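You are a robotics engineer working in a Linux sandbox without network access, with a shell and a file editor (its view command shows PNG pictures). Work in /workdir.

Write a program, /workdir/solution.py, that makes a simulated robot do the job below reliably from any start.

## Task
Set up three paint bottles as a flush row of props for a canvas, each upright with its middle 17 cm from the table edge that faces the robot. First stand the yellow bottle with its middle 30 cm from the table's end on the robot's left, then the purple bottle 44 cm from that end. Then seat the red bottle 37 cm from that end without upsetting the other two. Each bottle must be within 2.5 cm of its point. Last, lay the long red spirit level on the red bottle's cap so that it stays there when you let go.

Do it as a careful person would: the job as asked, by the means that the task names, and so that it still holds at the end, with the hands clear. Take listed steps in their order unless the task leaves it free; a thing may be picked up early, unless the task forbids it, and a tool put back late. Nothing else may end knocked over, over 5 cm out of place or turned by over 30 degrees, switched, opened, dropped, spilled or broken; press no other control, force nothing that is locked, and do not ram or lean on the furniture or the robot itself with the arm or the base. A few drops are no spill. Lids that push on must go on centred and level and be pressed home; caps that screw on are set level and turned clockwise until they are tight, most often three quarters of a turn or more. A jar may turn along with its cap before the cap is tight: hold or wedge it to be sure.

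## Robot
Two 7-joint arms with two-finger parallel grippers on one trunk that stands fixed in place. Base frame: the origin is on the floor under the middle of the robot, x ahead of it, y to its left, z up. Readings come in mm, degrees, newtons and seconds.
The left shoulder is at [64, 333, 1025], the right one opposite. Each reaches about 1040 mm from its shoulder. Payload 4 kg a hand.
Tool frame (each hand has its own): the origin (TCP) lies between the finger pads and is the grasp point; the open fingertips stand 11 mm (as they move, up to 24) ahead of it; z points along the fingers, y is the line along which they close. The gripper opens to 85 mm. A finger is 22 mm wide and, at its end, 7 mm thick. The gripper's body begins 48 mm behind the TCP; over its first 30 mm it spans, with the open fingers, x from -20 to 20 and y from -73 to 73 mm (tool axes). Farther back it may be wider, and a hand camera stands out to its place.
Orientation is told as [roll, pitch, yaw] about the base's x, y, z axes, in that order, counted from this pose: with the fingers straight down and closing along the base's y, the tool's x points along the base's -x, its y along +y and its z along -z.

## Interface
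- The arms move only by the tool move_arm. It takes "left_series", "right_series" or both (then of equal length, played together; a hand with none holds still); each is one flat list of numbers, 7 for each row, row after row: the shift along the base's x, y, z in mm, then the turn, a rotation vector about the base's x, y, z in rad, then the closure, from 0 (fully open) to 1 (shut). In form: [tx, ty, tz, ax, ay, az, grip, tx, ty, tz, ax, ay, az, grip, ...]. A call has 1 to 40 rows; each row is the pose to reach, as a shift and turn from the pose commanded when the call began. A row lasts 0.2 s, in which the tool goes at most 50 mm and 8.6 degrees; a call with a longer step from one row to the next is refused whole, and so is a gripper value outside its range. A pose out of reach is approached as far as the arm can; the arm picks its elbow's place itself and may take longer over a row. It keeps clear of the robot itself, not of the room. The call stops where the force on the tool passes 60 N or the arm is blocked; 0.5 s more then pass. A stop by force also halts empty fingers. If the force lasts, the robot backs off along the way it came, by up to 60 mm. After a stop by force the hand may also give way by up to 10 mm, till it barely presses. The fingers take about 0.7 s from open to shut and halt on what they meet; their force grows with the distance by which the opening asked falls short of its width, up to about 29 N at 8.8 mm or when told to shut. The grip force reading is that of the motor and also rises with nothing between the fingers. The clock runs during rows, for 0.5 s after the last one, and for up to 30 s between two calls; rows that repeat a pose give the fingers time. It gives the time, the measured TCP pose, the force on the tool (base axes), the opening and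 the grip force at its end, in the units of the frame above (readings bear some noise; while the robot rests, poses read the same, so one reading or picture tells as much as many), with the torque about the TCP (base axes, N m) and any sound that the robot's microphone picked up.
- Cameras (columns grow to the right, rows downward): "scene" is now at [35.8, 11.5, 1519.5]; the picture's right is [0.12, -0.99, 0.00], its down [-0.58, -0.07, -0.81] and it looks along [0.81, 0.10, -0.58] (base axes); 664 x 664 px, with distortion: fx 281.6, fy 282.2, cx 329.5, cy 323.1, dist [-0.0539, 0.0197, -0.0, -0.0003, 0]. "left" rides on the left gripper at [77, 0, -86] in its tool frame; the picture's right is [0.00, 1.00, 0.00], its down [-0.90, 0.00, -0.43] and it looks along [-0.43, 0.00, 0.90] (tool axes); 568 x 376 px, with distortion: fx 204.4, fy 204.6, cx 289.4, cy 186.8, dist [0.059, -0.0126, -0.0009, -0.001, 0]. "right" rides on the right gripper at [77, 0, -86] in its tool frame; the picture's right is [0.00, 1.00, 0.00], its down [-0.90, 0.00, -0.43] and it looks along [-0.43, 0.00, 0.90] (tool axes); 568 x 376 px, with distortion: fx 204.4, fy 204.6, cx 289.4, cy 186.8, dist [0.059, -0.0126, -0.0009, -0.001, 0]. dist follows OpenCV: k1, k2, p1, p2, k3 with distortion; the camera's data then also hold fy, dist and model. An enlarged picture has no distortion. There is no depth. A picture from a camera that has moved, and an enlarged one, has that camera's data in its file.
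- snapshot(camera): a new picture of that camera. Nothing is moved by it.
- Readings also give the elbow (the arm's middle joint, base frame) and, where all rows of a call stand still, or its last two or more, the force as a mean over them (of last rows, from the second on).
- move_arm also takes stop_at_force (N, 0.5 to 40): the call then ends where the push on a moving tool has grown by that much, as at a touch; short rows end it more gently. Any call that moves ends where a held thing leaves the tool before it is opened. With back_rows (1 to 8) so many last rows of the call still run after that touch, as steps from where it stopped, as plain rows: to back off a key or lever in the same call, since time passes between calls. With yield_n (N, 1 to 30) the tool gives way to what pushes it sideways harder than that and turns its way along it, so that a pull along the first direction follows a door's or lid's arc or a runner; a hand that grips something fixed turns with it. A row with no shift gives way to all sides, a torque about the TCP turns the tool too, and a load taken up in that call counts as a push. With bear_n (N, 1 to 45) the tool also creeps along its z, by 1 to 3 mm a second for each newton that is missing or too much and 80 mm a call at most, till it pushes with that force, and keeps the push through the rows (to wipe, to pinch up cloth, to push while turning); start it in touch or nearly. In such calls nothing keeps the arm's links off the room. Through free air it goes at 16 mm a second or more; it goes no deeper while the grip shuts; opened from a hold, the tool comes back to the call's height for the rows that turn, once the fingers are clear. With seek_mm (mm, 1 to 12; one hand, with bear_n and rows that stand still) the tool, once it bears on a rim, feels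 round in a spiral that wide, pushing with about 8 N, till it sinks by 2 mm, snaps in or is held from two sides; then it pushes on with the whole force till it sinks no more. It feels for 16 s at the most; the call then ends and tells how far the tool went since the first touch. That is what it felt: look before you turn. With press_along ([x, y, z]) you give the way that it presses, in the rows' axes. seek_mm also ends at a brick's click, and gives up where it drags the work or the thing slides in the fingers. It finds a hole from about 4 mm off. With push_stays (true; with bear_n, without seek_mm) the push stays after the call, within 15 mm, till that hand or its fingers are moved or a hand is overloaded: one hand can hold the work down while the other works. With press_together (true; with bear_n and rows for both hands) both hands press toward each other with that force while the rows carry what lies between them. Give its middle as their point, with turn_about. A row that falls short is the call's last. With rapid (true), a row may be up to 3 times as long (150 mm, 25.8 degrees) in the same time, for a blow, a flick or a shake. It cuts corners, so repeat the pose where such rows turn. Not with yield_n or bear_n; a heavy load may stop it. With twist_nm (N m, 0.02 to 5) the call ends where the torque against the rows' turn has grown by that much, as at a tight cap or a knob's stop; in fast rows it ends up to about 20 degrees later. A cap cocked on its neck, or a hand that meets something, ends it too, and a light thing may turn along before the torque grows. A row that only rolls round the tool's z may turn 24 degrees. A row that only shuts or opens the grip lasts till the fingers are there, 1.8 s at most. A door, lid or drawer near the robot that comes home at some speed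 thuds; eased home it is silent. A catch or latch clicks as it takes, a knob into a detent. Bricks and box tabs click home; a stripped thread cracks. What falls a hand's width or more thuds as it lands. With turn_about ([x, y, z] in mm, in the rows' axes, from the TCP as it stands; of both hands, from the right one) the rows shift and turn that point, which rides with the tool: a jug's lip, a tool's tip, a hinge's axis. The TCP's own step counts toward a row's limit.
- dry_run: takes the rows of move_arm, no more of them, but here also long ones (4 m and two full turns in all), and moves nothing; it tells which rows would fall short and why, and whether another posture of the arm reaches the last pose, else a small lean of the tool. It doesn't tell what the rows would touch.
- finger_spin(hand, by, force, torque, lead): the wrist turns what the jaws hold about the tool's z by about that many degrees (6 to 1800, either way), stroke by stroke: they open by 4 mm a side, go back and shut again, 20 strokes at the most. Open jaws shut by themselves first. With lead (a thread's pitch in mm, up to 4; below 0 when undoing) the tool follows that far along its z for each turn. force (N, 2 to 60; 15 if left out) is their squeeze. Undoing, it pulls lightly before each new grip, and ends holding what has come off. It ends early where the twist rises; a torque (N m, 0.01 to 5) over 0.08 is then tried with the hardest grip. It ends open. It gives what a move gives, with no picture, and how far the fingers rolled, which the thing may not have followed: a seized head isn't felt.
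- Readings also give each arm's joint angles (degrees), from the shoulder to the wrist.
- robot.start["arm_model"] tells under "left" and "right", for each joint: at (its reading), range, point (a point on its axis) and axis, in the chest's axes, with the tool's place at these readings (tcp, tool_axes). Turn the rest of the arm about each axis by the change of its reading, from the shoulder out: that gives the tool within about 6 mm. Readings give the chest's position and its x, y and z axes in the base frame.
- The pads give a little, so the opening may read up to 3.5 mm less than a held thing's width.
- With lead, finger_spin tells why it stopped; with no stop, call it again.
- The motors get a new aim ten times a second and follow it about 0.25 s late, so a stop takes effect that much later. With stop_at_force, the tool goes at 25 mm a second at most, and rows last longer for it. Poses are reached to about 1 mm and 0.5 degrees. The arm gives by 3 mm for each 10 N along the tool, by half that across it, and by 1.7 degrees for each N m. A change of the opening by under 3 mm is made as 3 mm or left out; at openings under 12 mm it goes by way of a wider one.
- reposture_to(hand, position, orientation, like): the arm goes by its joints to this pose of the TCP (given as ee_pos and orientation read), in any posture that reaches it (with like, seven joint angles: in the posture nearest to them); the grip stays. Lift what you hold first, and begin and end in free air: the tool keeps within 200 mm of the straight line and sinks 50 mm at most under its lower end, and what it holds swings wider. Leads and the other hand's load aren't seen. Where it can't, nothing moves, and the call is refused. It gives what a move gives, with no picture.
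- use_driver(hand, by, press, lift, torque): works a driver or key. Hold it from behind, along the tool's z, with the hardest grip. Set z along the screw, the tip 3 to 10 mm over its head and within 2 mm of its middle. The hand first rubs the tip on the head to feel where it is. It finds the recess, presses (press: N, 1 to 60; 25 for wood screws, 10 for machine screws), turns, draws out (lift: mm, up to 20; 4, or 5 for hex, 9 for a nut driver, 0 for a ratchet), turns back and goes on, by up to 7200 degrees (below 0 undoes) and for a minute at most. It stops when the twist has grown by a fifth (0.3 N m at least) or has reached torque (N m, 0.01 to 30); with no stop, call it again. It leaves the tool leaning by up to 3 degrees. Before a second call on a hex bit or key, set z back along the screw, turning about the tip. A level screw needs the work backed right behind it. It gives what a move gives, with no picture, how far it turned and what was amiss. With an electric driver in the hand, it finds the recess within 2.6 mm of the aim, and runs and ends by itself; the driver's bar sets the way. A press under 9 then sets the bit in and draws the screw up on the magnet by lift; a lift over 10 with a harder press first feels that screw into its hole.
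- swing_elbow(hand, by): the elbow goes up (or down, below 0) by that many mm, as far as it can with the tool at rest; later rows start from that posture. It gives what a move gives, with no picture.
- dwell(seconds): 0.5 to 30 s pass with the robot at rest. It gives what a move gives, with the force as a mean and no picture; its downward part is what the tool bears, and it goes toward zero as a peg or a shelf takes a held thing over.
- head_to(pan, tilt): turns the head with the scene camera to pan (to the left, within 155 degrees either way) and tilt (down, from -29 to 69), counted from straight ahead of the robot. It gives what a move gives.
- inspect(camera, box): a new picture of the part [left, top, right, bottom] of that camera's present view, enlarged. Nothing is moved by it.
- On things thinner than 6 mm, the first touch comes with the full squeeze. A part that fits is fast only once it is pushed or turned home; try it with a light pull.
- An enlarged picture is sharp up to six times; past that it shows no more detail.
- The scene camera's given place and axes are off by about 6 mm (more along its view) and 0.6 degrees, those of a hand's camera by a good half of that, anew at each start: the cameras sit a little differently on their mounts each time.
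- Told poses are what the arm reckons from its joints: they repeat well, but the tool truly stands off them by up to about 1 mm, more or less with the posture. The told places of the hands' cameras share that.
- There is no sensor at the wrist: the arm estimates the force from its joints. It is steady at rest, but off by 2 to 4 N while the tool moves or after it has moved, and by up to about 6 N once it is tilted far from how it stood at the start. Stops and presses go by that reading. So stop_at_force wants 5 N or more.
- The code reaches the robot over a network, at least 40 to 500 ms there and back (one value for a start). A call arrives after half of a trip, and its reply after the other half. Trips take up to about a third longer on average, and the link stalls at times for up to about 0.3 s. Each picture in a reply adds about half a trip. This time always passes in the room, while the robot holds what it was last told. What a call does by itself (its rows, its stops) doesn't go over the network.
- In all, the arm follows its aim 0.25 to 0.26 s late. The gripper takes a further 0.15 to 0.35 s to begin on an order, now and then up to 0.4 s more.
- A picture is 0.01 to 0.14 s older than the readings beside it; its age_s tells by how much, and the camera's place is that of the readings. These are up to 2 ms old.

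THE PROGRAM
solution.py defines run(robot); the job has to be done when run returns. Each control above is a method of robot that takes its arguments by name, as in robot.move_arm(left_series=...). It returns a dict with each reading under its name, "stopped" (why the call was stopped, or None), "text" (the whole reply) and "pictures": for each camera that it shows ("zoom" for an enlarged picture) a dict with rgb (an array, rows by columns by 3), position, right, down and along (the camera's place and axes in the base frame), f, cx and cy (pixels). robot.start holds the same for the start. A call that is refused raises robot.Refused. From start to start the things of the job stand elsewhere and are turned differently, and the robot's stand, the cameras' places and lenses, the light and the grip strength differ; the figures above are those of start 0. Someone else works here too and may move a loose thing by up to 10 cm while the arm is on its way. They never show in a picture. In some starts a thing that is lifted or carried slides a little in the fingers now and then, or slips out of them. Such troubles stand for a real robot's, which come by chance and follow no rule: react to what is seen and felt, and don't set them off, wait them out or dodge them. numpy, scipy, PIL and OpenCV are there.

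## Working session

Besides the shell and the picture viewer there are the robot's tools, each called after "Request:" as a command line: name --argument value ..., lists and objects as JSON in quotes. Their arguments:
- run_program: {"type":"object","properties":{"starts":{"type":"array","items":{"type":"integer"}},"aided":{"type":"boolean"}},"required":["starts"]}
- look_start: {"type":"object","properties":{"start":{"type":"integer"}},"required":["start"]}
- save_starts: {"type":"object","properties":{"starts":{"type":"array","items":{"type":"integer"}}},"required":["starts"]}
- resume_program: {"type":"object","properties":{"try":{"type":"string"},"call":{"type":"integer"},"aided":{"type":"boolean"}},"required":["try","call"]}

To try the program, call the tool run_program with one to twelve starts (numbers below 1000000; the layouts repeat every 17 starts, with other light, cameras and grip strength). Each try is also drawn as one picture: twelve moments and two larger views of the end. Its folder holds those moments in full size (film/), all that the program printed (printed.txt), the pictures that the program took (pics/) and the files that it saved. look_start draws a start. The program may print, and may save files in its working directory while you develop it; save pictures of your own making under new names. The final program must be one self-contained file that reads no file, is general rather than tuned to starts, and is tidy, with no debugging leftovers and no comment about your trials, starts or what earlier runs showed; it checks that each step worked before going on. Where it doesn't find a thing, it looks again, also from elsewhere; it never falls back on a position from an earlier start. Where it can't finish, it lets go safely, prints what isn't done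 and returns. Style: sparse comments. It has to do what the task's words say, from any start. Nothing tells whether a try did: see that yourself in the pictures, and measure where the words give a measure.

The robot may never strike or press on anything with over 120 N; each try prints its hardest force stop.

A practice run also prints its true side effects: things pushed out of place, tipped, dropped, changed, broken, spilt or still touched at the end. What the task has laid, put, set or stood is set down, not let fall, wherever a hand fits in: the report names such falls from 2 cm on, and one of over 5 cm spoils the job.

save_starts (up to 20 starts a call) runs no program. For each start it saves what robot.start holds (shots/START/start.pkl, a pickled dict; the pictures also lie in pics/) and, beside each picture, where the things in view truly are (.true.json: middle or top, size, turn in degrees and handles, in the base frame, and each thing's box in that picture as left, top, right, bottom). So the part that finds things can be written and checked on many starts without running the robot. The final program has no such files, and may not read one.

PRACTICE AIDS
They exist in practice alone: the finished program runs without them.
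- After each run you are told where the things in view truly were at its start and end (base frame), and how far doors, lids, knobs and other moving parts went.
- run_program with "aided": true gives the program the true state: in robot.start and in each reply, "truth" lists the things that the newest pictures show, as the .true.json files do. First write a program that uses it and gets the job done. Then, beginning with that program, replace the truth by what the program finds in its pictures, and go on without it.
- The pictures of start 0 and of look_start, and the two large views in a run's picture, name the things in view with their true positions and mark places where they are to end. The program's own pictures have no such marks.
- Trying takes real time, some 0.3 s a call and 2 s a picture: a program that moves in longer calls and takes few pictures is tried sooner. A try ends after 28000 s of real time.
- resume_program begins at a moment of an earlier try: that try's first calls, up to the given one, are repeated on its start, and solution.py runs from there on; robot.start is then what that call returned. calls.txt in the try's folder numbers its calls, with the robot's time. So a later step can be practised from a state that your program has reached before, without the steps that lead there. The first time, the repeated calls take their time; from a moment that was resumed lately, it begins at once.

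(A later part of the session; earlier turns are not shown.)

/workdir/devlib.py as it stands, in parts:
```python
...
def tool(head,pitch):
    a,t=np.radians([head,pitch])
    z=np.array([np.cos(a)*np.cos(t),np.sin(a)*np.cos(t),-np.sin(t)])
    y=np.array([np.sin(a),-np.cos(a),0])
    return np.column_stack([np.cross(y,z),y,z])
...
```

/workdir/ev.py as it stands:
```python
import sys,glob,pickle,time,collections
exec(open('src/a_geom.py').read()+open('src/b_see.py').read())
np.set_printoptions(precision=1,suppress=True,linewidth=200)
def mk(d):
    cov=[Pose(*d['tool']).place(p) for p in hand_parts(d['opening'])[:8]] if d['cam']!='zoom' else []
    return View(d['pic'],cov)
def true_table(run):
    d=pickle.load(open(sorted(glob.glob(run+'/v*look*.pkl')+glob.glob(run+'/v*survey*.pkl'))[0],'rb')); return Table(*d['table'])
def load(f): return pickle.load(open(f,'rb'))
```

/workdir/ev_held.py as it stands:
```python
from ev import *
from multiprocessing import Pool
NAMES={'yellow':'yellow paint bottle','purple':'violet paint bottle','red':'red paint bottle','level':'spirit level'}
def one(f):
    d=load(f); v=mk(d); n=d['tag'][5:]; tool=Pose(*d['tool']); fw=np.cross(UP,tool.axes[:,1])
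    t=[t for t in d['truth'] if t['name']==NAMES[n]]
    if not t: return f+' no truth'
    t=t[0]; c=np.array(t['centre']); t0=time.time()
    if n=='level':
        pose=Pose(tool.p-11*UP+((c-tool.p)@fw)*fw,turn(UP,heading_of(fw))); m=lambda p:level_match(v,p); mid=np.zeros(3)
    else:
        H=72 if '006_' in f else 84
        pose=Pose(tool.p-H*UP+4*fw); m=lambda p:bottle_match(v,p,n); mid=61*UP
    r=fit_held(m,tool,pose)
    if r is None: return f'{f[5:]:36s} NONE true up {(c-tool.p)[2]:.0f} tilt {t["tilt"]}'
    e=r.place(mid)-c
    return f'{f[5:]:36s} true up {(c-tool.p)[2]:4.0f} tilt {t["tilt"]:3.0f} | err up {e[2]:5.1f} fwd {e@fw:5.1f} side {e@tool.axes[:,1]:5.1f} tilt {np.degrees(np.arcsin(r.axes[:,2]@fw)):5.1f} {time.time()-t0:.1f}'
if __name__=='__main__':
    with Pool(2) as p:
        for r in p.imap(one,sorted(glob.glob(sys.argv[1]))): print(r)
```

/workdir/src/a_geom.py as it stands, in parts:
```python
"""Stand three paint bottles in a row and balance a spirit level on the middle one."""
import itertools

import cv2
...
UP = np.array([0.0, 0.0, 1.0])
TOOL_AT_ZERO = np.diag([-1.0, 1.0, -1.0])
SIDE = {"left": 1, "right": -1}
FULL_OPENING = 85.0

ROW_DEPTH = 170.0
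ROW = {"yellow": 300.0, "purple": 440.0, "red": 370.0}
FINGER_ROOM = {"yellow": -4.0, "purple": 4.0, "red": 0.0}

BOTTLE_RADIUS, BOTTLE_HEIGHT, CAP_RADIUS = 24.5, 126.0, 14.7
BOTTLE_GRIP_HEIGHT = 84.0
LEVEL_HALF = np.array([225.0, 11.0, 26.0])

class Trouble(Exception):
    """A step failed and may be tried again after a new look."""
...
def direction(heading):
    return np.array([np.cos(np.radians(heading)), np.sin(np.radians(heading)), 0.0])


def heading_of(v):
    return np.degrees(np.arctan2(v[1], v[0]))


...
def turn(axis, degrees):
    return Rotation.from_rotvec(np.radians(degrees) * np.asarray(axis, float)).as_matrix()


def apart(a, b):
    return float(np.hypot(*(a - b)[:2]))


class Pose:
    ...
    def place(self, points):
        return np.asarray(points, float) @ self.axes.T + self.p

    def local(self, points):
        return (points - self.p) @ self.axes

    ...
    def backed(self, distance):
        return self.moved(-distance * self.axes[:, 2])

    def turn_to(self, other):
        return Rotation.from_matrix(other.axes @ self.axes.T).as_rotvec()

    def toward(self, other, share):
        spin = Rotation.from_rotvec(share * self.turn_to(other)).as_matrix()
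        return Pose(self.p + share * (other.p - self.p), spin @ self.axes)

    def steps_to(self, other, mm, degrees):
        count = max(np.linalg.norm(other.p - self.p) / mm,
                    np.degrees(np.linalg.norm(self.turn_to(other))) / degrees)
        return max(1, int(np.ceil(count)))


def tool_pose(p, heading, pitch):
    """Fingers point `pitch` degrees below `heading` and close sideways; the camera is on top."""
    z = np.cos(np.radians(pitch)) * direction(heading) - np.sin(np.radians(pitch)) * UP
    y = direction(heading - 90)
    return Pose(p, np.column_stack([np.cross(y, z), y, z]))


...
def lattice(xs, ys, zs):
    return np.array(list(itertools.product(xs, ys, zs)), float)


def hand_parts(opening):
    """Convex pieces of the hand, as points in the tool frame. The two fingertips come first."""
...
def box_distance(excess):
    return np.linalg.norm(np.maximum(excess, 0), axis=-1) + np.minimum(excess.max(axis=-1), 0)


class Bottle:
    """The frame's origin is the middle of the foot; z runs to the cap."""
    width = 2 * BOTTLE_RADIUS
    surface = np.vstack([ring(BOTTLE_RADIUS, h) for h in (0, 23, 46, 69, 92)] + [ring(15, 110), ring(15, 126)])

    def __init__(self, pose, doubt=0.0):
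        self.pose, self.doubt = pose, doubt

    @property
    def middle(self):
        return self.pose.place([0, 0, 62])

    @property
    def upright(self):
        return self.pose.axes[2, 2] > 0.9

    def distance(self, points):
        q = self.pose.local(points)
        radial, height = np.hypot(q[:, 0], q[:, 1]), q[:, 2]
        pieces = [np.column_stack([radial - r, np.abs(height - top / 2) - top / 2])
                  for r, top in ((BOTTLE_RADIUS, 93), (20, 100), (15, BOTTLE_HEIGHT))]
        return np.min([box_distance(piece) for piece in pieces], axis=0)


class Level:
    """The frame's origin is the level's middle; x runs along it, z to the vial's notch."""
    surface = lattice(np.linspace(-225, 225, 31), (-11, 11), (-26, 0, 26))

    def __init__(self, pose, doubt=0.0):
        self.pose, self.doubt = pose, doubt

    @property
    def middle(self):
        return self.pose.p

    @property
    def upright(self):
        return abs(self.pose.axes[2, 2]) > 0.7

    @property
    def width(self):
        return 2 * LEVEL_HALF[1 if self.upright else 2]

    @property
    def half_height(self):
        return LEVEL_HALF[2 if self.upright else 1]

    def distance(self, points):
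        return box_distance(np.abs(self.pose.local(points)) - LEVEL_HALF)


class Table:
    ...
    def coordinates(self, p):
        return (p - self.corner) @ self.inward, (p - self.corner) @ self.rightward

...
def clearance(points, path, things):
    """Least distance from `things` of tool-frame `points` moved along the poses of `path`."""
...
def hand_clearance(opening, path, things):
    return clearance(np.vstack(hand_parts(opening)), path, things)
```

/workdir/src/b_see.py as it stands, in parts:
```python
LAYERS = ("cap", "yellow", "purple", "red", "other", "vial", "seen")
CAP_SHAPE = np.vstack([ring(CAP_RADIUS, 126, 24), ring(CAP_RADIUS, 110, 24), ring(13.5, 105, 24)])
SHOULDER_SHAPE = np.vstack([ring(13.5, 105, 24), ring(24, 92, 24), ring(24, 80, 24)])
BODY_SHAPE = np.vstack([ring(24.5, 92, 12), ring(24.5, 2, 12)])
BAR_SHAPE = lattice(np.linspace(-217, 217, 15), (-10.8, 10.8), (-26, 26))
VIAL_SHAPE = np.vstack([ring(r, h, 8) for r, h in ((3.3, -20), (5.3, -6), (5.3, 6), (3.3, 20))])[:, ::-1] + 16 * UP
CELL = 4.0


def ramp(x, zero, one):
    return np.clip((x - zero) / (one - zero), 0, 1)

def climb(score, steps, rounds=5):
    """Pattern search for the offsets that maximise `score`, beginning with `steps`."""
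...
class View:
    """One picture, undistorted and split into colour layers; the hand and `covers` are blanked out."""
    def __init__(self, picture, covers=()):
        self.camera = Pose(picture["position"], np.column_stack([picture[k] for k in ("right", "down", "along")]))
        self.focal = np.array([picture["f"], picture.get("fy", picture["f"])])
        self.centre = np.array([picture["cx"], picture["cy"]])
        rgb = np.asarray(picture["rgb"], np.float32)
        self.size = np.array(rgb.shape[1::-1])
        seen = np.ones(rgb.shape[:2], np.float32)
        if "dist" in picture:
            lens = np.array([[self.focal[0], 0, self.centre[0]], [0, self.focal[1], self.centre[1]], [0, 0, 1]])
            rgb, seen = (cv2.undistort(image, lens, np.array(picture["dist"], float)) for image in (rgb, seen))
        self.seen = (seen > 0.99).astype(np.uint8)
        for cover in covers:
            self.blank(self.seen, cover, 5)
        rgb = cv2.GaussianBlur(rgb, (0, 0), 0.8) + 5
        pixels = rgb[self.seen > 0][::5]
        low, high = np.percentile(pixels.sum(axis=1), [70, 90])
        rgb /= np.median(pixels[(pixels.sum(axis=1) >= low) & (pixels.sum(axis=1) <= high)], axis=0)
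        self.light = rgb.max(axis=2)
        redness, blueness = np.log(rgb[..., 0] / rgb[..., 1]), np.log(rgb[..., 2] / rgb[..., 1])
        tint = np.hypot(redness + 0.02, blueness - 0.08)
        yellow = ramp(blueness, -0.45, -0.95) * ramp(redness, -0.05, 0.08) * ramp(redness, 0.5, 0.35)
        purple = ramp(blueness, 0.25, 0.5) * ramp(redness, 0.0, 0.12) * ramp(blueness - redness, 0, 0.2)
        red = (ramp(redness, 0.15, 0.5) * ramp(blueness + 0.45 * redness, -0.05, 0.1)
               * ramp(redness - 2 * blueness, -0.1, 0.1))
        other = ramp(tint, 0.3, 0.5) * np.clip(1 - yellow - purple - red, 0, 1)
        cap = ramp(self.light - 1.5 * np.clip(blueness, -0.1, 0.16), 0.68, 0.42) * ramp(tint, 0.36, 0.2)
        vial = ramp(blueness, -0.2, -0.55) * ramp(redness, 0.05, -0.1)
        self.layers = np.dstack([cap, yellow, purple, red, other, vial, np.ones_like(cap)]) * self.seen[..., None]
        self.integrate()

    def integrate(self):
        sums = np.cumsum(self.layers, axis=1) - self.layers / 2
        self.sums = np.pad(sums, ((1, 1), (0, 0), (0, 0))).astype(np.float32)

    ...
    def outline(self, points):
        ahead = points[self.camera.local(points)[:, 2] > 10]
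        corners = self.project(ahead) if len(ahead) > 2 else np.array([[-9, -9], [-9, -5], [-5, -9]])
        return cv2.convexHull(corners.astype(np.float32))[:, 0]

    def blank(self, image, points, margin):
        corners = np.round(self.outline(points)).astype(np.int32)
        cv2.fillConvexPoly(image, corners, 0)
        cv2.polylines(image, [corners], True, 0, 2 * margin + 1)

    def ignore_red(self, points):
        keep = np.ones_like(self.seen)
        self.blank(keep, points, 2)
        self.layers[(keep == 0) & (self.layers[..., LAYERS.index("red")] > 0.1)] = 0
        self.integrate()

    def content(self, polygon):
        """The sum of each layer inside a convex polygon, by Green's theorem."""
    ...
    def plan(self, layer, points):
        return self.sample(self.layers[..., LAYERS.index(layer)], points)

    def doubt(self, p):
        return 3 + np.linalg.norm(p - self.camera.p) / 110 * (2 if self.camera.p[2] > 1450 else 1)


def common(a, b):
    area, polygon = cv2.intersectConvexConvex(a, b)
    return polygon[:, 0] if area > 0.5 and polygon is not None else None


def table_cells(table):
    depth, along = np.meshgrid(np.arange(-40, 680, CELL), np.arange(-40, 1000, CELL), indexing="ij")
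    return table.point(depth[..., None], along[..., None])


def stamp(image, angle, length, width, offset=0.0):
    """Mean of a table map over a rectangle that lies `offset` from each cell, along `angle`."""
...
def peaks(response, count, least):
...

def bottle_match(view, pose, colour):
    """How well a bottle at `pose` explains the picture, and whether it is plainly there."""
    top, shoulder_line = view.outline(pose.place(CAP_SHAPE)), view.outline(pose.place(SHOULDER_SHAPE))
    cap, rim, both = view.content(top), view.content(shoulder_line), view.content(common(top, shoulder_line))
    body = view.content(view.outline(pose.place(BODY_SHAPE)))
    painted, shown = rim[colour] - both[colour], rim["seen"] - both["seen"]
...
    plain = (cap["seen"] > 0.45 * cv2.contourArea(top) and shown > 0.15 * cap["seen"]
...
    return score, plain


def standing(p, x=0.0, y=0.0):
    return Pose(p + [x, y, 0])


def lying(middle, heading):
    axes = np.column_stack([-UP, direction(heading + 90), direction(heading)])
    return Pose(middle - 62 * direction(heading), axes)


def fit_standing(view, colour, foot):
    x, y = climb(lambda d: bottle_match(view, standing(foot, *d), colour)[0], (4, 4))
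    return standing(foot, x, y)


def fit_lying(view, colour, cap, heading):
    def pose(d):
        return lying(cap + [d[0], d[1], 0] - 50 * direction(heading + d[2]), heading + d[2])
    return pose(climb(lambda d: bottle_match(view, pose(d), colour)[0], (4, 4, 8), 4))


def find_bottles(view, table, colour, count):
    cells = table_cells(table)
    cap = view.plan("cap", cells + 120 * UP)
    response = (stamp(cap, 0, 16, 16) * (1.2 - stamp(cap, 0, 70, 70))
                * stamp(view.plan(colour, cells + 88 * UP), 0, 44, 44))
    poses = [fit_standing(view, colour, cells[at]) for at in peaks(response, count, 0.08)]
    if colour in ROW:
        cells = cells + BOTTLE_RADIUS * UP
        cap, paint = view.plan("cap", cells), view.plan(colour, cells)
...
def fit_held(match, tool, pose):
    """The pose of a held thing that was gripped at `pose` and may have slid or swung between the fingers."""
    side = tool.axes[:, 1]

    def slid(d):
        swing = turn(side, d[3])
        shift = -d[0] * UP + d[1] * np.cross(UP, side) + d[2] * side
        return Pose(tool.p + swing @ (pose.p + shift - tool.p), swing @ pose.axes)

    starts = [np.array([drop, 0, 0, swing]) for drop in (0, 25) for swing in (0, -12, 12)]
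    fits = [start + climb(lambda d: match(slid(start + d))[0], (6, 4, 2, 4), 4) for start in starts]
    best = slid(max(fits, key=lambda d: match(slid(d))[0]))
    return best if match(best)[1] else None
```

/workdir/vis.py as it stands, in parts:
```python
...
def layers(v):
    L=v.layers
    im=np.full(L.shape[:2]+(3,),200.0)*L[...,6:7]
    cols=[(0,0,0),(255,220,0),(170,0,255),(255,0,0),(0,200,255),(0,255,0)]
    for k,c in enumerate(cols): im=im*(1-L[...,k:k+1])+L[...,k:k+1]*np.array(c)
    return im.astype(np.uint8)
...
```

View /workdir/v/a.jpg

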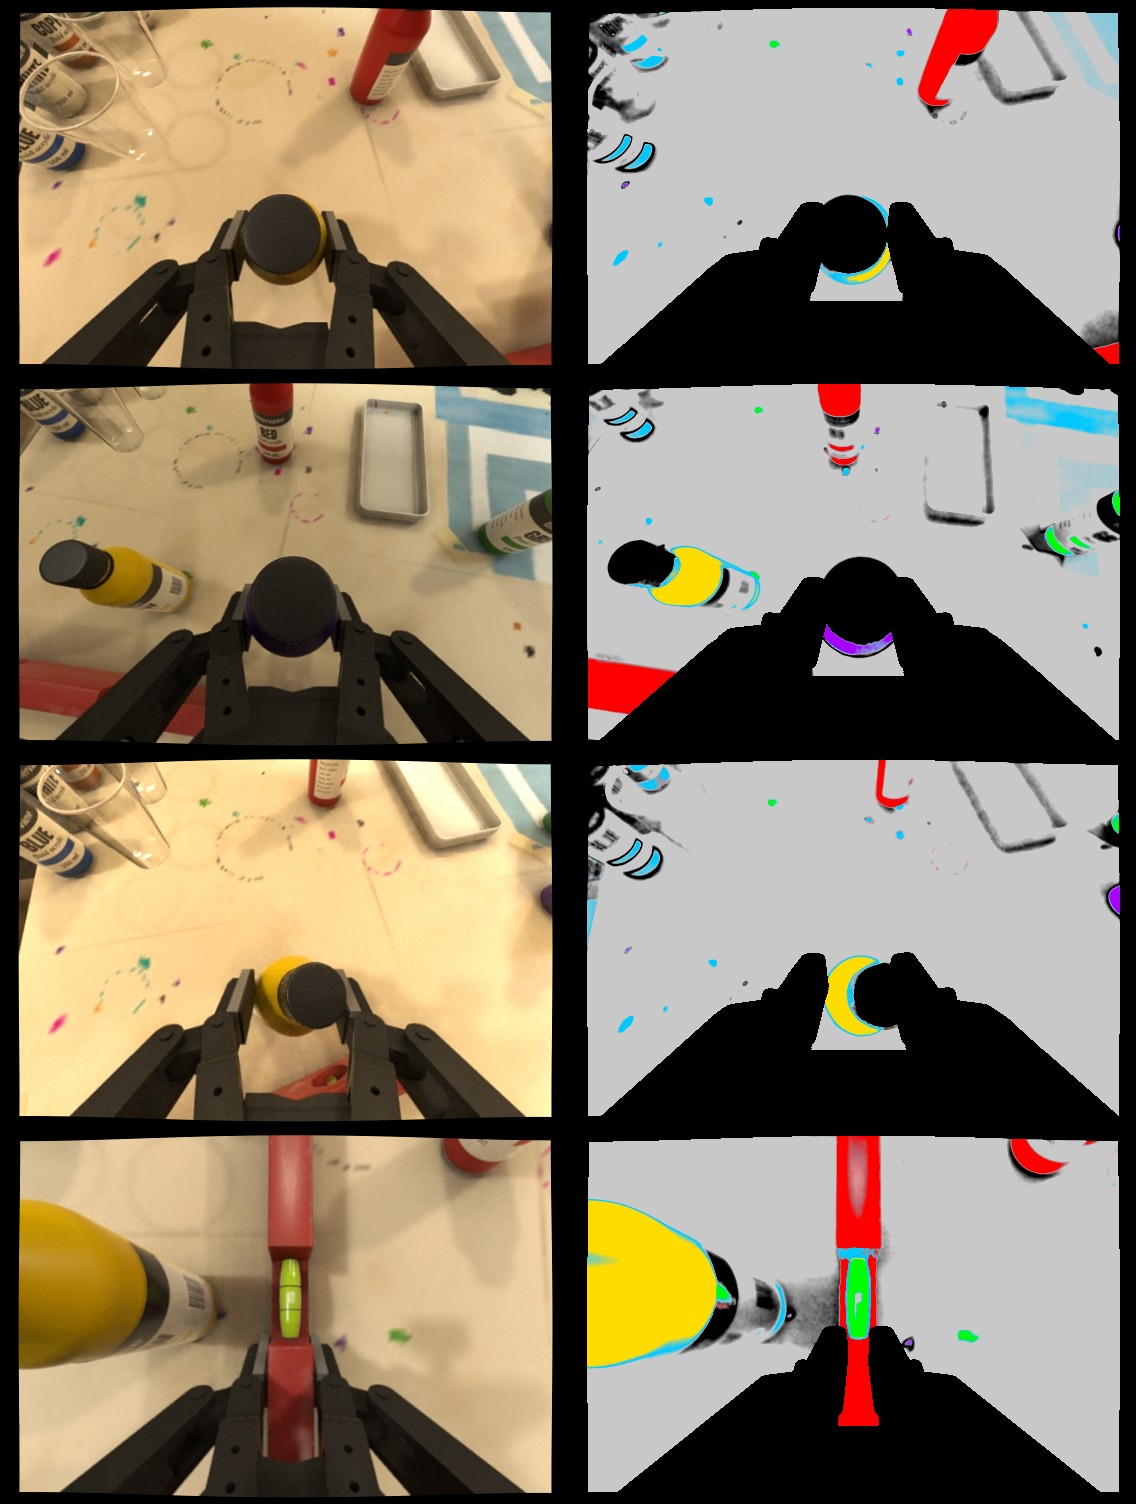

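```bash
cd /workdir && python - <<'EOF'
s=open('src/b_see.py').read()
s=s.replace('''    best = slid(max(fits, key=lambda d: match(slid(d))[0]))
    return best if match(best)[1] else None
''','''    return max((slid(d) for d in fits), key=lambda fit: match(fit)[0])
''')
s=s.replace("self.blank(self.seen, cover, 5)","self.blank(self.seen, cover, 3)")
open('src/b_see.py','w').write(s)
s=open('ev_held.py').read()
s=s.replace("{time.time()-t0:.1f}","score {m(r)[0]:.0f}")
open('ev_held.py','w').write(s)
EOF
OMP_NUM_THREADS=1 python ev_held.py 'runs/00[456]*/v*held*' > v/held.txt; grep -v level v/held.txt | cut -c1-130 | sed 's/_start//; s/.pkl *//; s/held_//'
```

```text
0040/v006_yellowtrue up  -22 tilt   0 | err up  -1.8 fwd   6.9 side  -0.5 tilt  -2.5 score 2678
0040/v007_yellowtrue up  -23 tilt   0 | err up  -1.2 fwd   5.6 side  -0.8 tilt  -1.5 score 3076
0040/v011_purpletrue up  -22 tilt   0 | err up   3.3 fwd  -2.3 side  -4.4 tilt  -2.5 score 3284
0040/v012_purpletrue up  -23 tilt   0 | err up  -0.1 fwd  -2.2 side  -4.1 tilt  -3.0 score 3148
0040/v016_redtrue up  -22 tilt   0 | err up  -2.4 fwd  -3.7 side  -3.5 tilt  -0.5 score 3844
0040/v017_redtrue up  -21 tilt   0 | err up  -2.3 fwd  -5.4 side  -3.6 tilt   1.0 score 4159
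0051/v006_yellowtrue up  -22 tilt   0 | err up  -6.0 fwd   1.0 side  -1.9 tilt   0.0 score 2474
0051/v007_yellowtrue up  -23 tilt   0 | err up  -4.7 fwd   3.2 side  -1.7 tilt  -2.0 score 2512
0051/v011_purpletrue up  -22 tilt   0 | err up   5.4 fwd   3.7 side  -3.4 tilt  -2.0 score 3127
0051/v012_purpletrue up  -23 tilt   0 | err up   6.3 fwd   3.6 side  -2.9 tilt  -2.5 score 3017
0051/v016_redtrue up  -22 tilt   0 | err up   4.4 fwd   0.6 side  -3.2 tilt  -1.0 score 4129
0051/v017_redtrue up  -24 tilt   0 | err up   5.0 fwd  -0.8 side  -3.2 tilt   0.5 score 4505
00513/v010_yellowtrue up  -23 tilt   0 | err up   3.3 fwd  -5.8 side   0.1 tilt   0.5 score 3083
00513/v011_yellowtrue up  -24 tilt   1 | err up   2.1 fwd  -1.7 side   0.4 tilt  -4.0 score 2900
00513/v015_purpletrue up  -23 tilt   0 | err up   1.7 fwd   4.6 side   2.6 tilt  -2.0 score 2983
00513/v016_purpletrue up  -24 tilt   0 | err up   1.4 fwd   5.4 side   2.2 tilt  -2.0 score 3239
00513/v020_redtrue up  -23 tilt   0 | err up   1.8 fwd   3.3 side   2.4 tilt  -1.5 score 4268
00515/v006_yellowtrue up  -22 tilt   0 | err up   0.3 fwd   2.4 side   4.0 tilt  -1.5 score 3038
00515/v007_yellowtrue up  -22 tilt   0 | err up   0.8 fwd   2.7 side   3.4 tilt  -1.5 score 2909
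00515/v011_purpletrue up  -22 tilt   0 | err up   1.8 fwd   4.8 side   0.5 tilt  -3.0 score 2950
00515/v012_purpletrue up  -23 tilt   0 | err up   2.7 fwd   5.1 side   0.1 tilt  -3.0 score 3028
00515/v016_redtrue up  -22 tilt   0 | err up   0.3 fwd   1.1 side   4.4 tilt  -0.5 score 3925
00515/v017_redtrue up  -23 tilt   0 | err up   0.0 fwd  -0.4 side   3.5 tilt   1.0 score 4031
00516/v010_yellowtrue up  -22 tilt   0 | err up  -6.6 fwd   4.5 side   2.3 tilt  -2.5 score 2457
00516/v011_yellowtrue up  -23 tilt   0 | err up  -5.7 fwd   2.6 side   2.4 tilt  -1.0 score 2778
00516/v015_purpletrue up  -21 tilt   0 | err up   2.9 fwd  -2.6 side   0.7 tilt  -3.0 score 3231
00516/v016_purpletrue up  -22 tilt   1 | err up   5.4 fwd  -8.8 side   1.5 tilt   2.0 score 3164
00516/v020_redtrue up  -23 tilt   0 | err up  -2.7 fwd  -3.1 side   0.8 tilt  -2.0 score 3727
00516/v021_redtrue up  -24 tilt   1 | err up  -0.7 fwd  -5.4 side   2.3 tilt  -0.5 score 4020
0052/v006_yellowtrue up  -22 tilt   0 | err up   4.4 fwd   9.4 side  -1.0 tilt  -2.0 score 3268
0052/v007_yellowtrue up  -23 tilt   0 | err up   4.7 fwd   9.0 side  -1.4 tilt  -2.0 score 3238
0052/v011_purpletrue up  -22 tilt   0 | err up   4.9 fwd   0.4 side  -2.9 tilt  -2.0 score 3058
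0052/v012_purpletrue up  -22 tilt   1 | err up  10.0 fwd   0.1 side  -2.7 tilt  -3.0 score 2960
0052/v016_redtrue up  -23 tilt   0 | err up   1.8 fwd  -2.1 side  -3.6 tilt  -1.0 score 3958
0052/v017_redtrue up  -24 tilt   0 | err up   2.2 fwd  -3.0 side  -3.8 tilt   0.5 score 4085
0054/v010_yellowtrue up  -22 tilt   0 | err up  -0.4 fwd   3.1 side   0.2 tilt  -3.0 score 2662
0054/v011_yellowtrue up  -22 tilt   0 | err up   0.2 fwd   1.4 side   1.3 tilt  -1.5 score 2794
0054/v015_purpletrue up  -23 tilt   0 | err up  10.2 fwd   4.3 side  -0.3 tilt  -4.5 score 3014
0054/v016_purpletrue up  -24 tilt   0 | err up   4.2 fwd   4.4 side  -1.3 tilt  -2.5 score 2807
0054/v020_redtrue up  -22 tilt   0 | err up   1.8 fwd   3.6 side  -1.8 tilt  -2.0 score 3709
0054/v021_redtrue up  -23 tilt   0 | err up   2.1 fwd   2.7 side  -1.1 tilt  -1.5 score 3934
0055/v006_yellowtrue up  -22 tilt   0 | err up   0.6 fwd   1.0 side  -2.7 tilt  -1.0 score 3126
0055/v007_yellowtrue up  -23 tilt   0 | err up   1.5 fwd   1.8 side  -2.2 tilt  -2.0 score 3072
0055/v011_purpletrue up  -23 tilt   0 | err up   7.8 fwd  -8.7 side  -2.9 tilt   2.0 score 3152
0055/v012_purpletrue up  -24 tilt   1 | err up   5.3 fwd  -4.0 side  -1.1 tilt  -3.0 score 3127
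0055/v016_redtrue up  -23 tilt   0 | err up   0.0 fwd   3.1 side  -2.4 tilt  -3.0 score 3298
0055/v017_redtrue up  -23 tilt   1 | err up   0.6 fwd   1.1 side  -3.0 tilt  -2.0 score 3926
0056/v006_yellowtrue up  -23 tilt   0 | err up  -2.7 fwd  -1.5 side   1.8 tilt  -2.0 score 2512
0056/v007_yellowtrue up  -43 tilt  15 | err up  -2.1 fwd  -3.2 side  15.1 tilt  -2.5 score 1864
0056/v011_purpletrue up  -22 tilt   0 | err up   8.1 fwd  -0.4 side   0.4 tilt  -3.5 score 3225
0057/v006_yellowtrue up  -22 tilt   0 | err up  -8.9 fwd   1.8 side   3.0 tilt  -2.5 score 2188
0057/v007_yellowtrue up  -24 tilt   0 | err up  -7.9 fwd   0.5 side   3.2 tilt  -1.5 score 2369
0057/v011_purpletrue up  -22 tilt   0 | err up  -0.3 fwd   2.2 side  -4.8 tilt  -3.5 score 2710
0057/v012_purpletrue up  -22 tilt   0 | err up  -0.7 fwd   1.7 side  -4.0 tilt  -3.0 score 2689
0057/v016_redtrue up  -22 tilt   0 | err up  -9.3 fwd   3.7 side   3.5 tilt  -2.5 score 2938
0057/v017_redtrue up  -23 tilt   0 | err up  -7.0 fwd   0.8 side   3.6 tilt  -1.0 score 3436
0059/v006_yellowtrue up  -22 tilt   0 | err up  -9.2 fwd   2.3 side  -1.7 tilt  -1.5 score 2307
0059/v007_yellowtrue up  -22 tilt   0 | err up  -9.0 fwd   1.9 side  -1.8 tilt  -1.5 score 2544
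0059/v011_purpletrue up  -22 tilt   0 | err up   2.4 fwd   2.6 side  -2.3 tilt  -4.5 score 2702
0059/v012_purpletrue up  -23 tilt   1 | err up  -1.3 fwd   4.6 side  -2.3 tilt  -5.5 score 2485
0059/v016_redtrue up  -23 tilt   0 | err up  -3.8 fwd   5.3 side  -2.3 tilt  -5.5 score 3933
0059/v017_redtrue up  -23 tilt   0 | err up  -4.0 fwd   3.3 side  -1.9 tilt  -4.0 score 3977
00614/v006_yellowtrue up  -10 tilt   0 | err up   4.6 fwd  -1.5 side  -3.1 tilt  -1.5 score 4264
00614/v007_yellowtrue up  -45 tilt   2 | err up   2.7 fwd  -2.1 side  -4.4 tilt  -1.0 score 2203
00614/v011_purpletrue up  -10 tilt   0 | err up   7.6 fwd  -1.6 side  -1.1 tilt  -2.0 score 4642
00614/v012_purpletrue up  -10 tilt   0 | err up   8.9 fwd  -1.8 side  -1.2 tilt  -2.5 score 4587
00614/v016_redtrue up  -10 tilt   0 | err up   4.3 fwd  -3.9 side  -1.9 tilt   0.5 score 5418
00614/v017_redtrue up  -10 tilt   0 | err up   4.2 fwd  -5.2 side  -2.1 tilt   1.0 score 5769
0066/v006_yellowtrue up  -11 tilt   0 | err up  -0.2 fwd  -4.5 side   2.3 tilt   0.5 score 3550
0066/v007_yellowtrue up  -11 tilt   0 | err up  -1.2 fwd  -1.2 side   1.6 tilt  -3.0 score 3554
0066/v011_purpletrue up  -10 tilt   0 | err up   3.4 fwd  -4.4 side   0.1 tilt  -0.5 score 4141
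0066/v012_purpletrue up  -11 tilt   0 | err up   3.9 fwd  -3.8 side  -0.7 tilt  -0.5 score 4157
0066/v016_redtrue up  -11 tilt   0 | err up  -0.5 fwd  -3.7 side  -0.4 tilt  -1.0 score 4992
0066/v017_redtrue up  -12 tilt   0 | err up   0.7 fwd  -3.3 side  -0.1 tilt  -1.0 score 5199
0068/v006_yellowtrue up  -10 tilt   0 | err up   0.7 fwd   0.0 side  -4.7 tilt  -2.0 score 3546
0068/v007_yellowtrue up  -11 tilt   0 | err up   0.6 fwd  -1.1 side  -4.8 tilt  -1.0 score 3730
0068/v011_purpletrue up  -11 tilt   0 | err up   0.2 fwd   3.6 side   0.9 tilt  -3.5 score 3127
0068/v012_purpletrue up  -12 tilt   0 | err up  -7.7 fwd   5.4 side   1.5 tilt  -2.5 score 3350
0068/v016_redtrue up  -10 tilt   0 | err up  -8.6 fwd   5.6 side   1.0 tilt  -1.0 score 4100
0068/v017_redtrue up  -10 tilt   0 | err up  -8.4 fwd   5.6 side   1.8 tilt   0.0 score 4178
```

```bash
cd /workdir && cat > t1.py <<'EOF'
from ev import *
for room in (4,6):
  th=[Bottle(Pose([0,s*(70+room),0])) for s in (1,-1)]
  for back in (4,7):
    print('room',room,'back',back)
    for H in (66,72,78,84):
        row=[]
        for pitch in (20,28,36,44,48):
            r=[]
            for hd in (0,14):
                p=tool_pose(H*UP-back*direction(hd),hd,pitch)
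                r.append(hand_clearance(56,[p,p.backed(95)],th))
            own=clearance(np.vstack(hand_parts(49)[6:]),[p],[Bottle(Pose([0,0,0]))])
            row.append('%4.0f/%3.0f own%3.0f'%(r[0],r[1],own))
        print(H,*row,sep=' | ')
EOF
python t1.py; grep -h "stop\|touch" runs/00[56]*/log.txt | cut -c1-220 | head -20
```

```text
room 4 back 4
66 |    5/ -6 own 20 |    2/ -6 own 19 |   -0/ -7 own 16 |    1/ -8 own 10 |    1/ -8 own  7
72 |    5/ -6 own 23 |    4/ -6 own 21 |    4/ -6 own 17 |    2/ -4 own 10 |    1/ -5 own  7
78 |    8/ -6 own 25 |    7/ -3 own 22 |    6/ -3 own 17 |    5/ -4 own 10 |    5/ -4 own  7
84 |    9/ -3 own 26 |    8/ -3 own 22 |    9/ -3 own 17 |    7/ -2 own 12 |    6/ -2 own 10
room 4 back 7
66 |    7/ -5 own 23 |    5/ -5 own 21 |    2/ -6 own 18 |    1/ -7 own 13 |    1/ -8 own 10
72 |    7/ -4 own 25 |    6/ -5 own 24 |    6/ -6 own 20 |    4/ -3 own 13 |    3/ -3 own 10
78 |   10/ -4 own 28 |   10/ -3 own 25 |    8/ -1 own 20 |    7/ -3 own 13 |    7/ -3 own 10
84 |   11/ -1 own 29 |   11/ -0 own 25 |   10/ -1 own 20 |    9/ -2 own 14 |    8/ -2 own 12
room 6 back 4
66 |    6/ -5 own 20 |    4/ -5 own 19 |    1/ -6 own 16 |    1/ -7 own 10 |    1/ -7 own  7
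72 |    6/ -4 own 23 |    5/ -5 own 21 |    6/ -6 own 17 |    4/ -3 own 10 |    3/ -3 own  7
78 |    9/ -4 own 25 |    9/ -3 own 22 |    7/ -2 own 17 |    6/ -2 own 10 |    6/ -2 own  7
84 |   10/ -2 own 26 |    9/ -1 own 22 |    9/ -2 own 17 |    9/ -1 own 12 |    8/  0 own 10
room 6 back 7
66 |    9/ -5 own 23 |    6/ -4 own 21 |    3/ -4 own 18 |    1/ -6 own 13 |    1/ -6 own 10
72 |    9/ -3 own 25 |    7/ -4 own 24 |    6/ -4 own 20 |    5/ -3 own 13 |    4/ -2 own 10
78 |   11/ -3 own 28 |   11/ -3 own 25 |    9/  0 own 20 |    8/ -1 own 13 |    8/ -2 own 10
84 |   12/ -0 own 29 |   12/  1 own 25 |   11/  0 own 20 |   10/ -0 own 14 |    9/ -0 own 12
21 move_arm left 39.9 [696.9, 124.2, 984.4] [0.0, 42.2, 171.2] w 47.4 F [-0.4, 0.7, 3.0] J [31, 30, 13, 96, 8, 14, -20] stopped in row 7 (left hand): the force on the tool changed by as much as was asked; the commanded p
40 move_arm right 67.7 [696.6, -23.7, 984.3] [0.0, 42.0, -166.9] w 46.6 F [-0.2, -2.8, 1.3] J [40, 34, 15, 87, 10, 20, -25] stopped in row 7 (right hand): the force on the tool changed by as much as was asked; the comman
59 move_arm right 95.4 [697.3, 50.1, 984.3] [0.1, 54.3, -178.3] w 46.2 F [0.7, -0.9, 0.5] J [72, 50, 52, 84, -6, 16, -41] stopped in row 8 (right hand): the force on the tool changed by as much as was asked; the commande
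80 move_arm left 133.0 [700.7, 48.7, 1063.6] [-0.1, 27.9, 179.8] w 21.8 F [0.6, 0.6, 0.6] J [48, 41, 42, 58, -19, 63, -15] stopped in row 6 (left hand): the force on the tool changed by as much as was asked; the commande
21 move_arm left 41.5 [535.4, -0.3, 937.3] [-0.2, 28.2, 89.9] w 22.0 F [-1.6, 0.4, -2.4] J [-7, 45, -52, 85, 14, 48, 52] stopped in row 5 (left hand): the force on the tool changed by as much as was asked; the commanded 
39 move_arm left 66.0 [646.2, 75.3, 985.4] [-0.3, 42.1, 168.0] w 46.1 F [-0.9, -0.5, -1.3] J [30, 26, 1, 100, 42, 17, -53] stopped in row 7 (left hand): the force on the tool changed by as much as was asked; the commande
58 move_arm right 94.0 [646.9, -75.4, 985.6] [-0.2, 41.9, -168.4] w 47.6 F [0.0, -1.1, 0.5] J [38, 26, 14, 101, 20, 14, -34] stopped in row 7 (right hand): the force on the tool changed by as much as was asked; the comma
73 move_arm right 115.0 [901.5, 64.2, 1047.3] [-0.2, 53.7, -155.2] w 33.1 F [1.8, -0.9, 0.3] J [24, 60, -2, 30, 3, 36, -1] stopped in row 5 (right hand): the held thing left the tool; the commanded pose is now the measur
21 move_arm left 42.0 [596.4, 124.7, 983.7] [0.1, 41.8, 169.7] w 47.6 F [-2.4, 1.2, -0.2] J [43, 20, 22, 113, 19, 9, -33] stopped in row 7 (left hand): the force on the tool changed by as much as was asked; the commanded
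40 move_arm right 72.0 [596.7, -24.8, 983.8] [0.1, 41.9, -165.1] w 48.1 F [-0.2, 1.0, 4.5] J [53, 25, 23, 104, 19, 13, -38] stopped in row 7 (right hand): the force on the tool changed by as much as was asked; the comman
60 move_arm left 109.7 [596.0, 50.3, 984.5] [0.1, 50.2, -179.7] w 47.6 F [-2.2, -0.3, -0.1] J [80, 34, 54, 110, 25, 8, -65] stopped in row 8 (left hand): the force on the tool changed by as much as was asked; the command
78 move_arm left 140.3 [600.8, 50.1, 1064.5] [0.2, 28.1, -179.8] w 22.0 F [-1.1, 0.0, -2.9] J [35, 25, -1, 78, 20, 55, -43] stopped in row 6 (left hand): the force on the tool changed by as much as was asked; the command
21 move_arm left 45.9 [535.7, -0.2, 937.3] [0.0, 28.0, 90.2] w 22.1 F [1.6, 1.9, -3.8] J [-7, 45, -52, 85, 13, 48, 52] stopped in row 5 (left hand): the force on the tool changed by as much as was asked; the commanded po
39 move_arm left 74.5 [646.6, 73.8, 984.4] [0.3, 42.0, 168.5] w 46.7 F [1.5, -2.8, -1.1] J [31, 26, 3, 100, 39, 16, -51] stopped in row 7 (left hand): the force on the tool changed by as much as was asked; the commanded 
58 move_arm right 107.2 [646.9, -75.0, 983.3] [-0.1, 42.4, -168.6] w 46.4 F [0.6, 0.8, 1.1] J [43, 27, 19, 101, 12, 12, -28] stopped in row 7 (right hand): the force on the tool changed by as much as was asked; the comma
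77 move_arm right 139.6 [646.6, -0.1, 985.3] [-0.5, 50.0, -179.7] w 47.4 F [1.5, 0.5, -0.1] J [74, 41, 51, 96, 2, 14, -44] stopped in row 8 (right hand): the force on the tool changed by as much as was asked; the command
93 move_arm left 170.6 [535.5, 0.3, 1036.9] [-0.2, 28.0, 90.2] w 0.0 F [1.4, -1.2, -0.5] J [20, 29, -2, 76, -27, 66, 78] stopped in row 6 (left hand): the held thing left the tool; the commanded pose is now the measured 
23 move_arm left 51.5 [695.7, 74.2, 984.5] [-0.1, 42.1, 169.4] w 46.8 F [0.7, -1.8, 0.8] J [36, 32, 14, 92, 11, 17, -25] stopped in row 7 (left hand): the force on the tool changed by as much as was asked; the commanded 
42 move_arm right 87.8 [696.1, -73.7, 984.2] [0.0, 42.0, -169.2] w 46.5 F [-0.1, 1.4, 2.6] J [36, 32, 15, 92, 8, 17, -22] stopped in row 7 (right hand): the force on the tool changed by as much as was asked; the commande
61 move_arm right 122.5 [696.5, -0.3, 984.9] [0.1, 50.0, 179.7] w 45.9 F [-0.1, 0.1, 1.0] J [64, 42, 42, 87, 12, 18, -50] stopped in row 8 (right hand): the force on the tool changed by as much as was asked; the commande
```

```bash
cd /workdir && cp -r src src_old && python - <<'EOF'
s=open('src/a_geom.py').read()
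s=s.replace('''BOTTLE_GRIP_HEIGHT = 84.0
''','')
s=s.replace('''FULL_OPENING = 85.0
''','''FULL_OPENING = 85.0
WORKTOP_HEIGHT = 900.0
LIFT = 45.0
''')
s=s.replace('''FINGER_ROOM = {"yellow": -4.0, "purple": 4.0, "red": 0.0}
''','''FINGER_ROOM = {"yellow": -4.0, "purple": 4.0, "red": 0.0}
NAMES = ("level", *ROW)
''')
s=s.replace('''    width = 2 * BOTTLE_RADIUS
''','''    width = 2 * BOTTLE_RADIUS
    mark = BOTTLE_HEIGHT * UP
''')
s=s.replace('''    surface = lattice(np.linspace(-225''','''    mark = 16 * UP
    surface = lattice(np.linspace(-225''')
s=s.replace('''    def distance(self, points):
        return box_distance(np.abs(self.pose.local(points)) - LEVEL_HALF)''','''    @property
    def heading(self):
        return heading_of(self.pose.axes[:, 0])

    @property
    def underside(self):
        return self.middle - self.half_height * UP

    def distance(self, points):
        return box_distance(np.abs(self.pose.local(points)) - LEVEL_HALF)''')
open('src/a_geom.py','w').write(s)

s=open('src/b_see.py').read()
a=s.index('def bottle_match'); 
s=s[:a]+'''def bottle_match(view, pose, colour):
    top, shoulder_line = view.outline(pose.place(CAP_SHAPE)), view.outline(pose.place(SHOULDER_SHAPE))
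    cap, rim, both = view.content(top), view.content(shoulder_line), view.content(common(top, shoulder_line))
    body = view.content(view.outline(pose.place(BODY_SHAPE)))
    painted, shown = rim[colour] - both[colour], rim["seen"] - both["seen"]
    score = cap["cap"] - 0.4 * cap["seen"] + painted - shown / 2 + 0.3 * body[colour]
    plain = (cap["seen"] > 0.7 * cv2.contourArea(top) and shown > 0.15 * cap["seen"]
             and cap["cap"] > 0.38 * cap["seen"] and painted > 0.65 * shown)
    return Match(score, plain, rim["seen"] > 0.7 * cv2.contourArea(shoulder_line) and body[colour] < 0.1 * shown)


def level_match(view, pose):
    bar, vial = view.content(view.outline(pose.place(BAR_SHAPE))), view.content(view.outline(pose.place(VIAL_SHAPE)))
    score = bar["red"] + bar["vial"] - bar["seen"] / 2 + 2 * vial["vial"] - vial["seen"]
    plain = bar["red"] > 0.6 * bar["seen"] and vial["vial"] > 0.3 * vial["seen"] > 3
    return Match(score, plain, bar["seen"] > 1500 and bar["red"] < 0.3 * bar["seen"])


def match(view, name, pose):
    return level_match(view, pose) if name == "level" else bottle_match(view, pose, name)


def lying(middle, heading):
    axes = np.column_stack([-UP, direction(heading + 90), direction(heading)])
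    return Pose(middle - 62 * direction(heading), axes)


def resting(underside, heading, roll):
    """A level on its edge (roll 0) or on one of its faces (90, -90)."""
    return Pose(underside + LEVEL_HALF[1 if roll else 2] * UP, turn(UP, heading) @ turn([1, 0, 0], roll))


def refit(view, name, pose):
    """The best match near `pose`, by sliding and turning the thing on what it rests on."""
    if name != "level" and Bottle(pose).upright:
        def moved(d):
            return pose.moved([d[0], d[1], 0])
        return moved(climb(lambda d: match(view, name, moved(d)).score, (4, 4)))
    along = pose.axes[:, 0 if name == "level" else 2]
    pivot = pose.p if name == "level" else pose.place([0, 0, 105])

    def turned(d):
        spin = turn(UP, d[2])
        return Pose(pivot + spin @ (pose.p - pivot) + d[0] * along + d[1] * np.cross(UP, along), spin @ pose.axes)
    steps = (8, 4, 1.5) if name == "level" else (4, 4, 8)
    return turned(climb(lambda d: match(view, name, turned(d)).score, steps))


def fit_held(view, name, tool, pose):
    """The pose of a held thing that was gripped at `pose` and may have slid or swung between the fingers."""
    side = tool.axes[:, 1]

    def slid(d):
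        swing = turn(side, d[3])
        shift = -d[0] * UP + d[1] * np.cross(UP, side) + d[2] * side
        return Pose(tool.p + swing @ (pose.p + shift - tool.p), swing @ pose.axes)

    def score(d):
        return match(view, name, slid(d)).score
    starts = [np.array([drop, 0, 0, swing]) for drop in (0, 25) for swing in (0, -12, 12)]
    return slid(max((start + climb(lambda d: score(start + d), (6, 4, 2, 4), 4) for start in starts), key=score))


def cap_map(view, cells):
    cap = view.plan("cap", cells)
    return stamp(cap, 0, 16, 16) * (1.2 - stamp(cap, 0, 70, 70))


def standing_guesses(view, table, colour, count):
    cells = table_cells(table)
    response = cap_map(view, cells + 120 * UP) * stamp(view.plan(colour, cells + 88 * UP), 0, 44, 44)
    return [Pose(cells[at]) for at in peaks(response, count, 0.08)]


def lying_guesses(view, table, colour):
    cells = table_cells(table) + BOTTLE_RADIUS * UP
    cap, paint = cap_map(view, cells), view.plan(colour, cells)
    angles = np.arange(0, 360, 20)
    response = np.dstack([cap * stamp(paint, a, 20, 44, -28) * (1 + stamp(paint, a, 80, 44, -76)) for a in angles])
    spots = peaks(response.max(axis=2), 2, 0.25)
    headings = [table.heading + angles[response[at].argmax()] for at in spots]
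    return [lying(cells[at] - 50 * direction(heading), heading) for at, heading in zip(spots, headings)]


def level_guesses(view, table, rolls):
    cells = table_cells(table)
    red, seen, vial = (view.plan(layer, cells + 36 * UP) for layer in ("red", "seen", "vial"))
    angles = np.arange(0, 180, 4)
    response = np.array([stamp(red + vial - seen / 2, a, 434, 20) for a in angles]) + 0.4 * stamp(vial, 0, 20, 20)
    k, row, column = np.unravel_index(response.argmax(), response.shape)
    return [resting(cells[row, column], table.heading + angles[k], roll) for roll in rolls if response.max() > 0.1]


def best_of(view, table, name, guesses):
    """The thing that the best of `guesses` leads to, or None if it isn't plainly there."""
    top, best = 0.0, None
    for guess in guesses:
        pose = refit(view, name, guess)
        thing, fit = (Level if name == "level" else Bottle)(pose, view.doubt(pose.p)), match(view, name, pose)
        score = fit.score * (1.0 if thing.upright else 0.87)
        if fit.plain and score > top and min(table.coordinates(thing.middle)) > -10:
            top, best = score, thing
    return best
'''
s=s.replace('''CELL = 4.0
''','''CELL = 4.0

# How well a thing at some pose explains a picture, and whether it is plainly there or plainly not.
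Match = collections.namedtuple("Match", "score plain absent")
''')
s=s.replace('''    def ignore_red(self, points):
        keep = np.ones_like(self.seen)
        self.blank(keep, points, 2)
        self.layers[(keep == 0) & (self.layers[..., LAYERS.index("red")] > 0.1)] = 0
        self.integrate()
''','''    def ignore(self, points, layer="seen"):
        """Blank out what shows as `layer` within the outline of `points`."""
        keep = np.ones_like(self.seen)
        self.blank(keep, points, 3)
        self.layers[(keep == 0) & (self.layers[..., LAYERS.index(layer)] > 0.1)] = 0
        self.integrate()
''')
open('src/b_see.py','w').write(s)
s=open('src/a_geom.py').read().replace("import itertools\n","import collections\nimport itertools\n")
open('src/a_geom.py','w').write(s)
EOF
cat > src/c_arm.py <<'EOF'


class Arms:
    def __init__(self, robot):
        self.robot, self.state = robot, robot.start
        self.closure = dict.fromkeys(SIDE, 0.0)
        self.holding = dict.fromkeys(SIDE, False)

    def pose(self, hand):
        spin = Rotation.from_euler("xyz", self.state[hand + "_orientation"], degrees=True).as_matrix()
        return Pose(self.state[hand + "_ee_pos"], spin @ TOOL_AT_ZERO)

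    def opening(self, hand):
        return self.state[hand + "_gripper_width"]

    def play(self, hand, poses, **options):
        start, rows = self.pose(hand), []
        for pose in poses:
            rows += [*(pose.p - start.p), *start.turn_to(pose), self.closure[hand]]
        self.state = self.robot.move_arm(**{hand + "_series": [float(v) for v in rows]}, **options)
        if self.holding[hand] and self.opening(hand) < 10:
            raise Trouble("it slipped out of the fingers")
        return self.state["stopped"]

    def move(self, hand, *path, speed=40.0):
        """Go through the poses of `path` on straight legs; `speed` is in mm a row."""
        for goal in path:
            for _ in range(4):
                start = self.pose(hand)
                count = start.steps_to(goal, speed / 1.5, min(8.0, speed / 4) / 1.5)
                shares = np.arange(1, count + 1) / count
                stopped = self.play(hand, [start.toward(goal, s * s * (3 - 2 * s)) for s in shares[:40]])
                if stopped:
                    raise Trouble(stopped.split(";")[0])
                if self.pose(hand).steps_to(goal, 4, 2) == 1:
                    break
            else:
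                raise Trouble("the arm can't reach a pose")

    def touch(self, hand, shift, force):
        """Move slowly by `shift`; True if something was met on the way."""
        start = self.pose(hand)
        goal = start.moved(shift)
        count = min(40, start.steps_to(goal, 5, 8))
        return bool(self.play(hand, [start.toward(goal, (k + 1) / count) for k in range(count)], stop_at_force=force))

    def wait(self, seconds):
        self.state = self.robot.dwell(seconds=seconds)

    def fingers(self, hand, opening):
        self.closure[hand] = float(np.clip(1 - opening / FULL_OPENING, 0, 1))
        self.holding[hand] = False
        self.play(hand, [self.pose(hand)])

    def grip(self, hand, width):
        self.fingers(hand, 0)
        if abs(self.opening(hand) - width + 1) > 5:
            raise Trouble(f"the fingers closed to {self.opening(hand)} mm, not on {width} mm")
        self.holding[hand] = True

    def unfold(self, hand):
        pose = rest_pose(hand)
        angles = Rotation.from_matrix(pose.axes @ TOOL_AT_ZERO).as_euler("xyz", degrees=True)
        self.state = self.robot.reposture_to(hand=hand, position=pose.p.tolist(), orientation=angles.tolist(),
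                                             like=[-20, 10, 15, 80, -5, 70, 30])


def rest_pose(hand):
    return tool_pose([440, 600 * SIDE[hand], 1210], 20 * SIDE[hand], 65)


class Scene:
    """Where the table and the things are believed to be, and the looks that keep this up to date."""

    def __init__(self, robot, arms):
        self.robot, self.arms = robot, arms
        self.table, self.things, self.lost = None, {}, set(NAMES)

    def others(self, *names):
        return [thing for name, thing in self.things.items() if name not in names]

    def hand_view(self, hand):
        picture = self.robot.snapshot(camera=hand)["pictures"][hand]
        parts = hand_parts(self.arms.opening(hand))[:8]
        return View(picture, [self.arms.pose(hand).place(part) for part in parts])

    def head_view(self, pan=0, tilt=42):
        self.robot.head_to(pan=pan, tilt=tilt)
        lens = self.robot.start["pictures"]["scene"]
        box = [int(lens[centre] + side * 0.62 * lens["f"]) for side in (-1, 1) for centre in ("cx", "cy")]
        return View(self.robot.inspect(camera="scene", box=box)["pictures"]["zoom"])

    def note(self, name, new):
        old = self.things.get(name)
        if (old is None or name in self.lost or new.doubt <= old.doubt or new.upright != old.upright
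                or np.linalg.norm(new.middle - old.middle) > new.doubt + old.doubt):
            self.things[name] = new
        self.lost.discard(name)

    def hidden(self, view, name):
        ray = np.linspace(view.camera.p, self.things[name].middle + 25 * UP, 200)
        return any(thing.distance(ray).min() < 12 for thing in self.others(name))

    def guesses(self, view, name, fallen):
        if name == "level":
            return level_guesses(view, self.table, (0, 90, -90) if fallen else (0,))
        return standing_guesses(view, self.table, name, 3) + (lying_guesses(view, self.table, name) if fallen else [])

    def follow(self, view, name, thorough):
        """Find a thing in `view` and return it. Only a thorough search also tries it as fallen over."""
        old = self.things.get(name)
        known = [] if name in self.lost else [old.pose]
        if known and match(view, name, old.pose).absent and not self.hidden(view, name):
            self.lost.add(name)
        elif known and old.middle[2] > self.table.height + 100:
            thorough = False
        search = self.guesses(view, name, thorough) if thorough or name in self.lost else []
        new = best_of(view, self.table, name, known + search)
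        if new:
            self.note(name, new)
        return new

    def update(self, view, names=NAMES, thorough=()):
        found = {}
        for name in NAMES:
            if name == "yellow" and "level" in self.things:
                view.ignore(self.things["level"].pose.place(BAR_SHAPE), "red")
            if name in names:
                found[name] = self.follow(view, name, name in thorough)
        return found

    def note_bystanders(self, view):
        for guess in standing_guesses(view, self.table, "other", 6):
            bottle = best_of(view, self.table, "other", [guess])
            if bottle:
                same = [name for name, thing in self.things.items() if apart(thing.middle, bottle.middle) < 45]
                if not any(name in NAMES for name in same):
                    self.note(same[0] if same else f"bystander {len(self.things)}", bottle)

    def look(self, hand, target=None):
        """Update from the hand's camera, and from the head's if something has gone; returns `target` if seen."""
        view = self.hand_view(hand)
        found = self.update(view, thorough=[target])
        self.note_bystanders(view)
        if self.lost:
            self.update(self.head_view(), list(self.lost))
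        return found.get(target)
EOF
```

```text
(no output)
```

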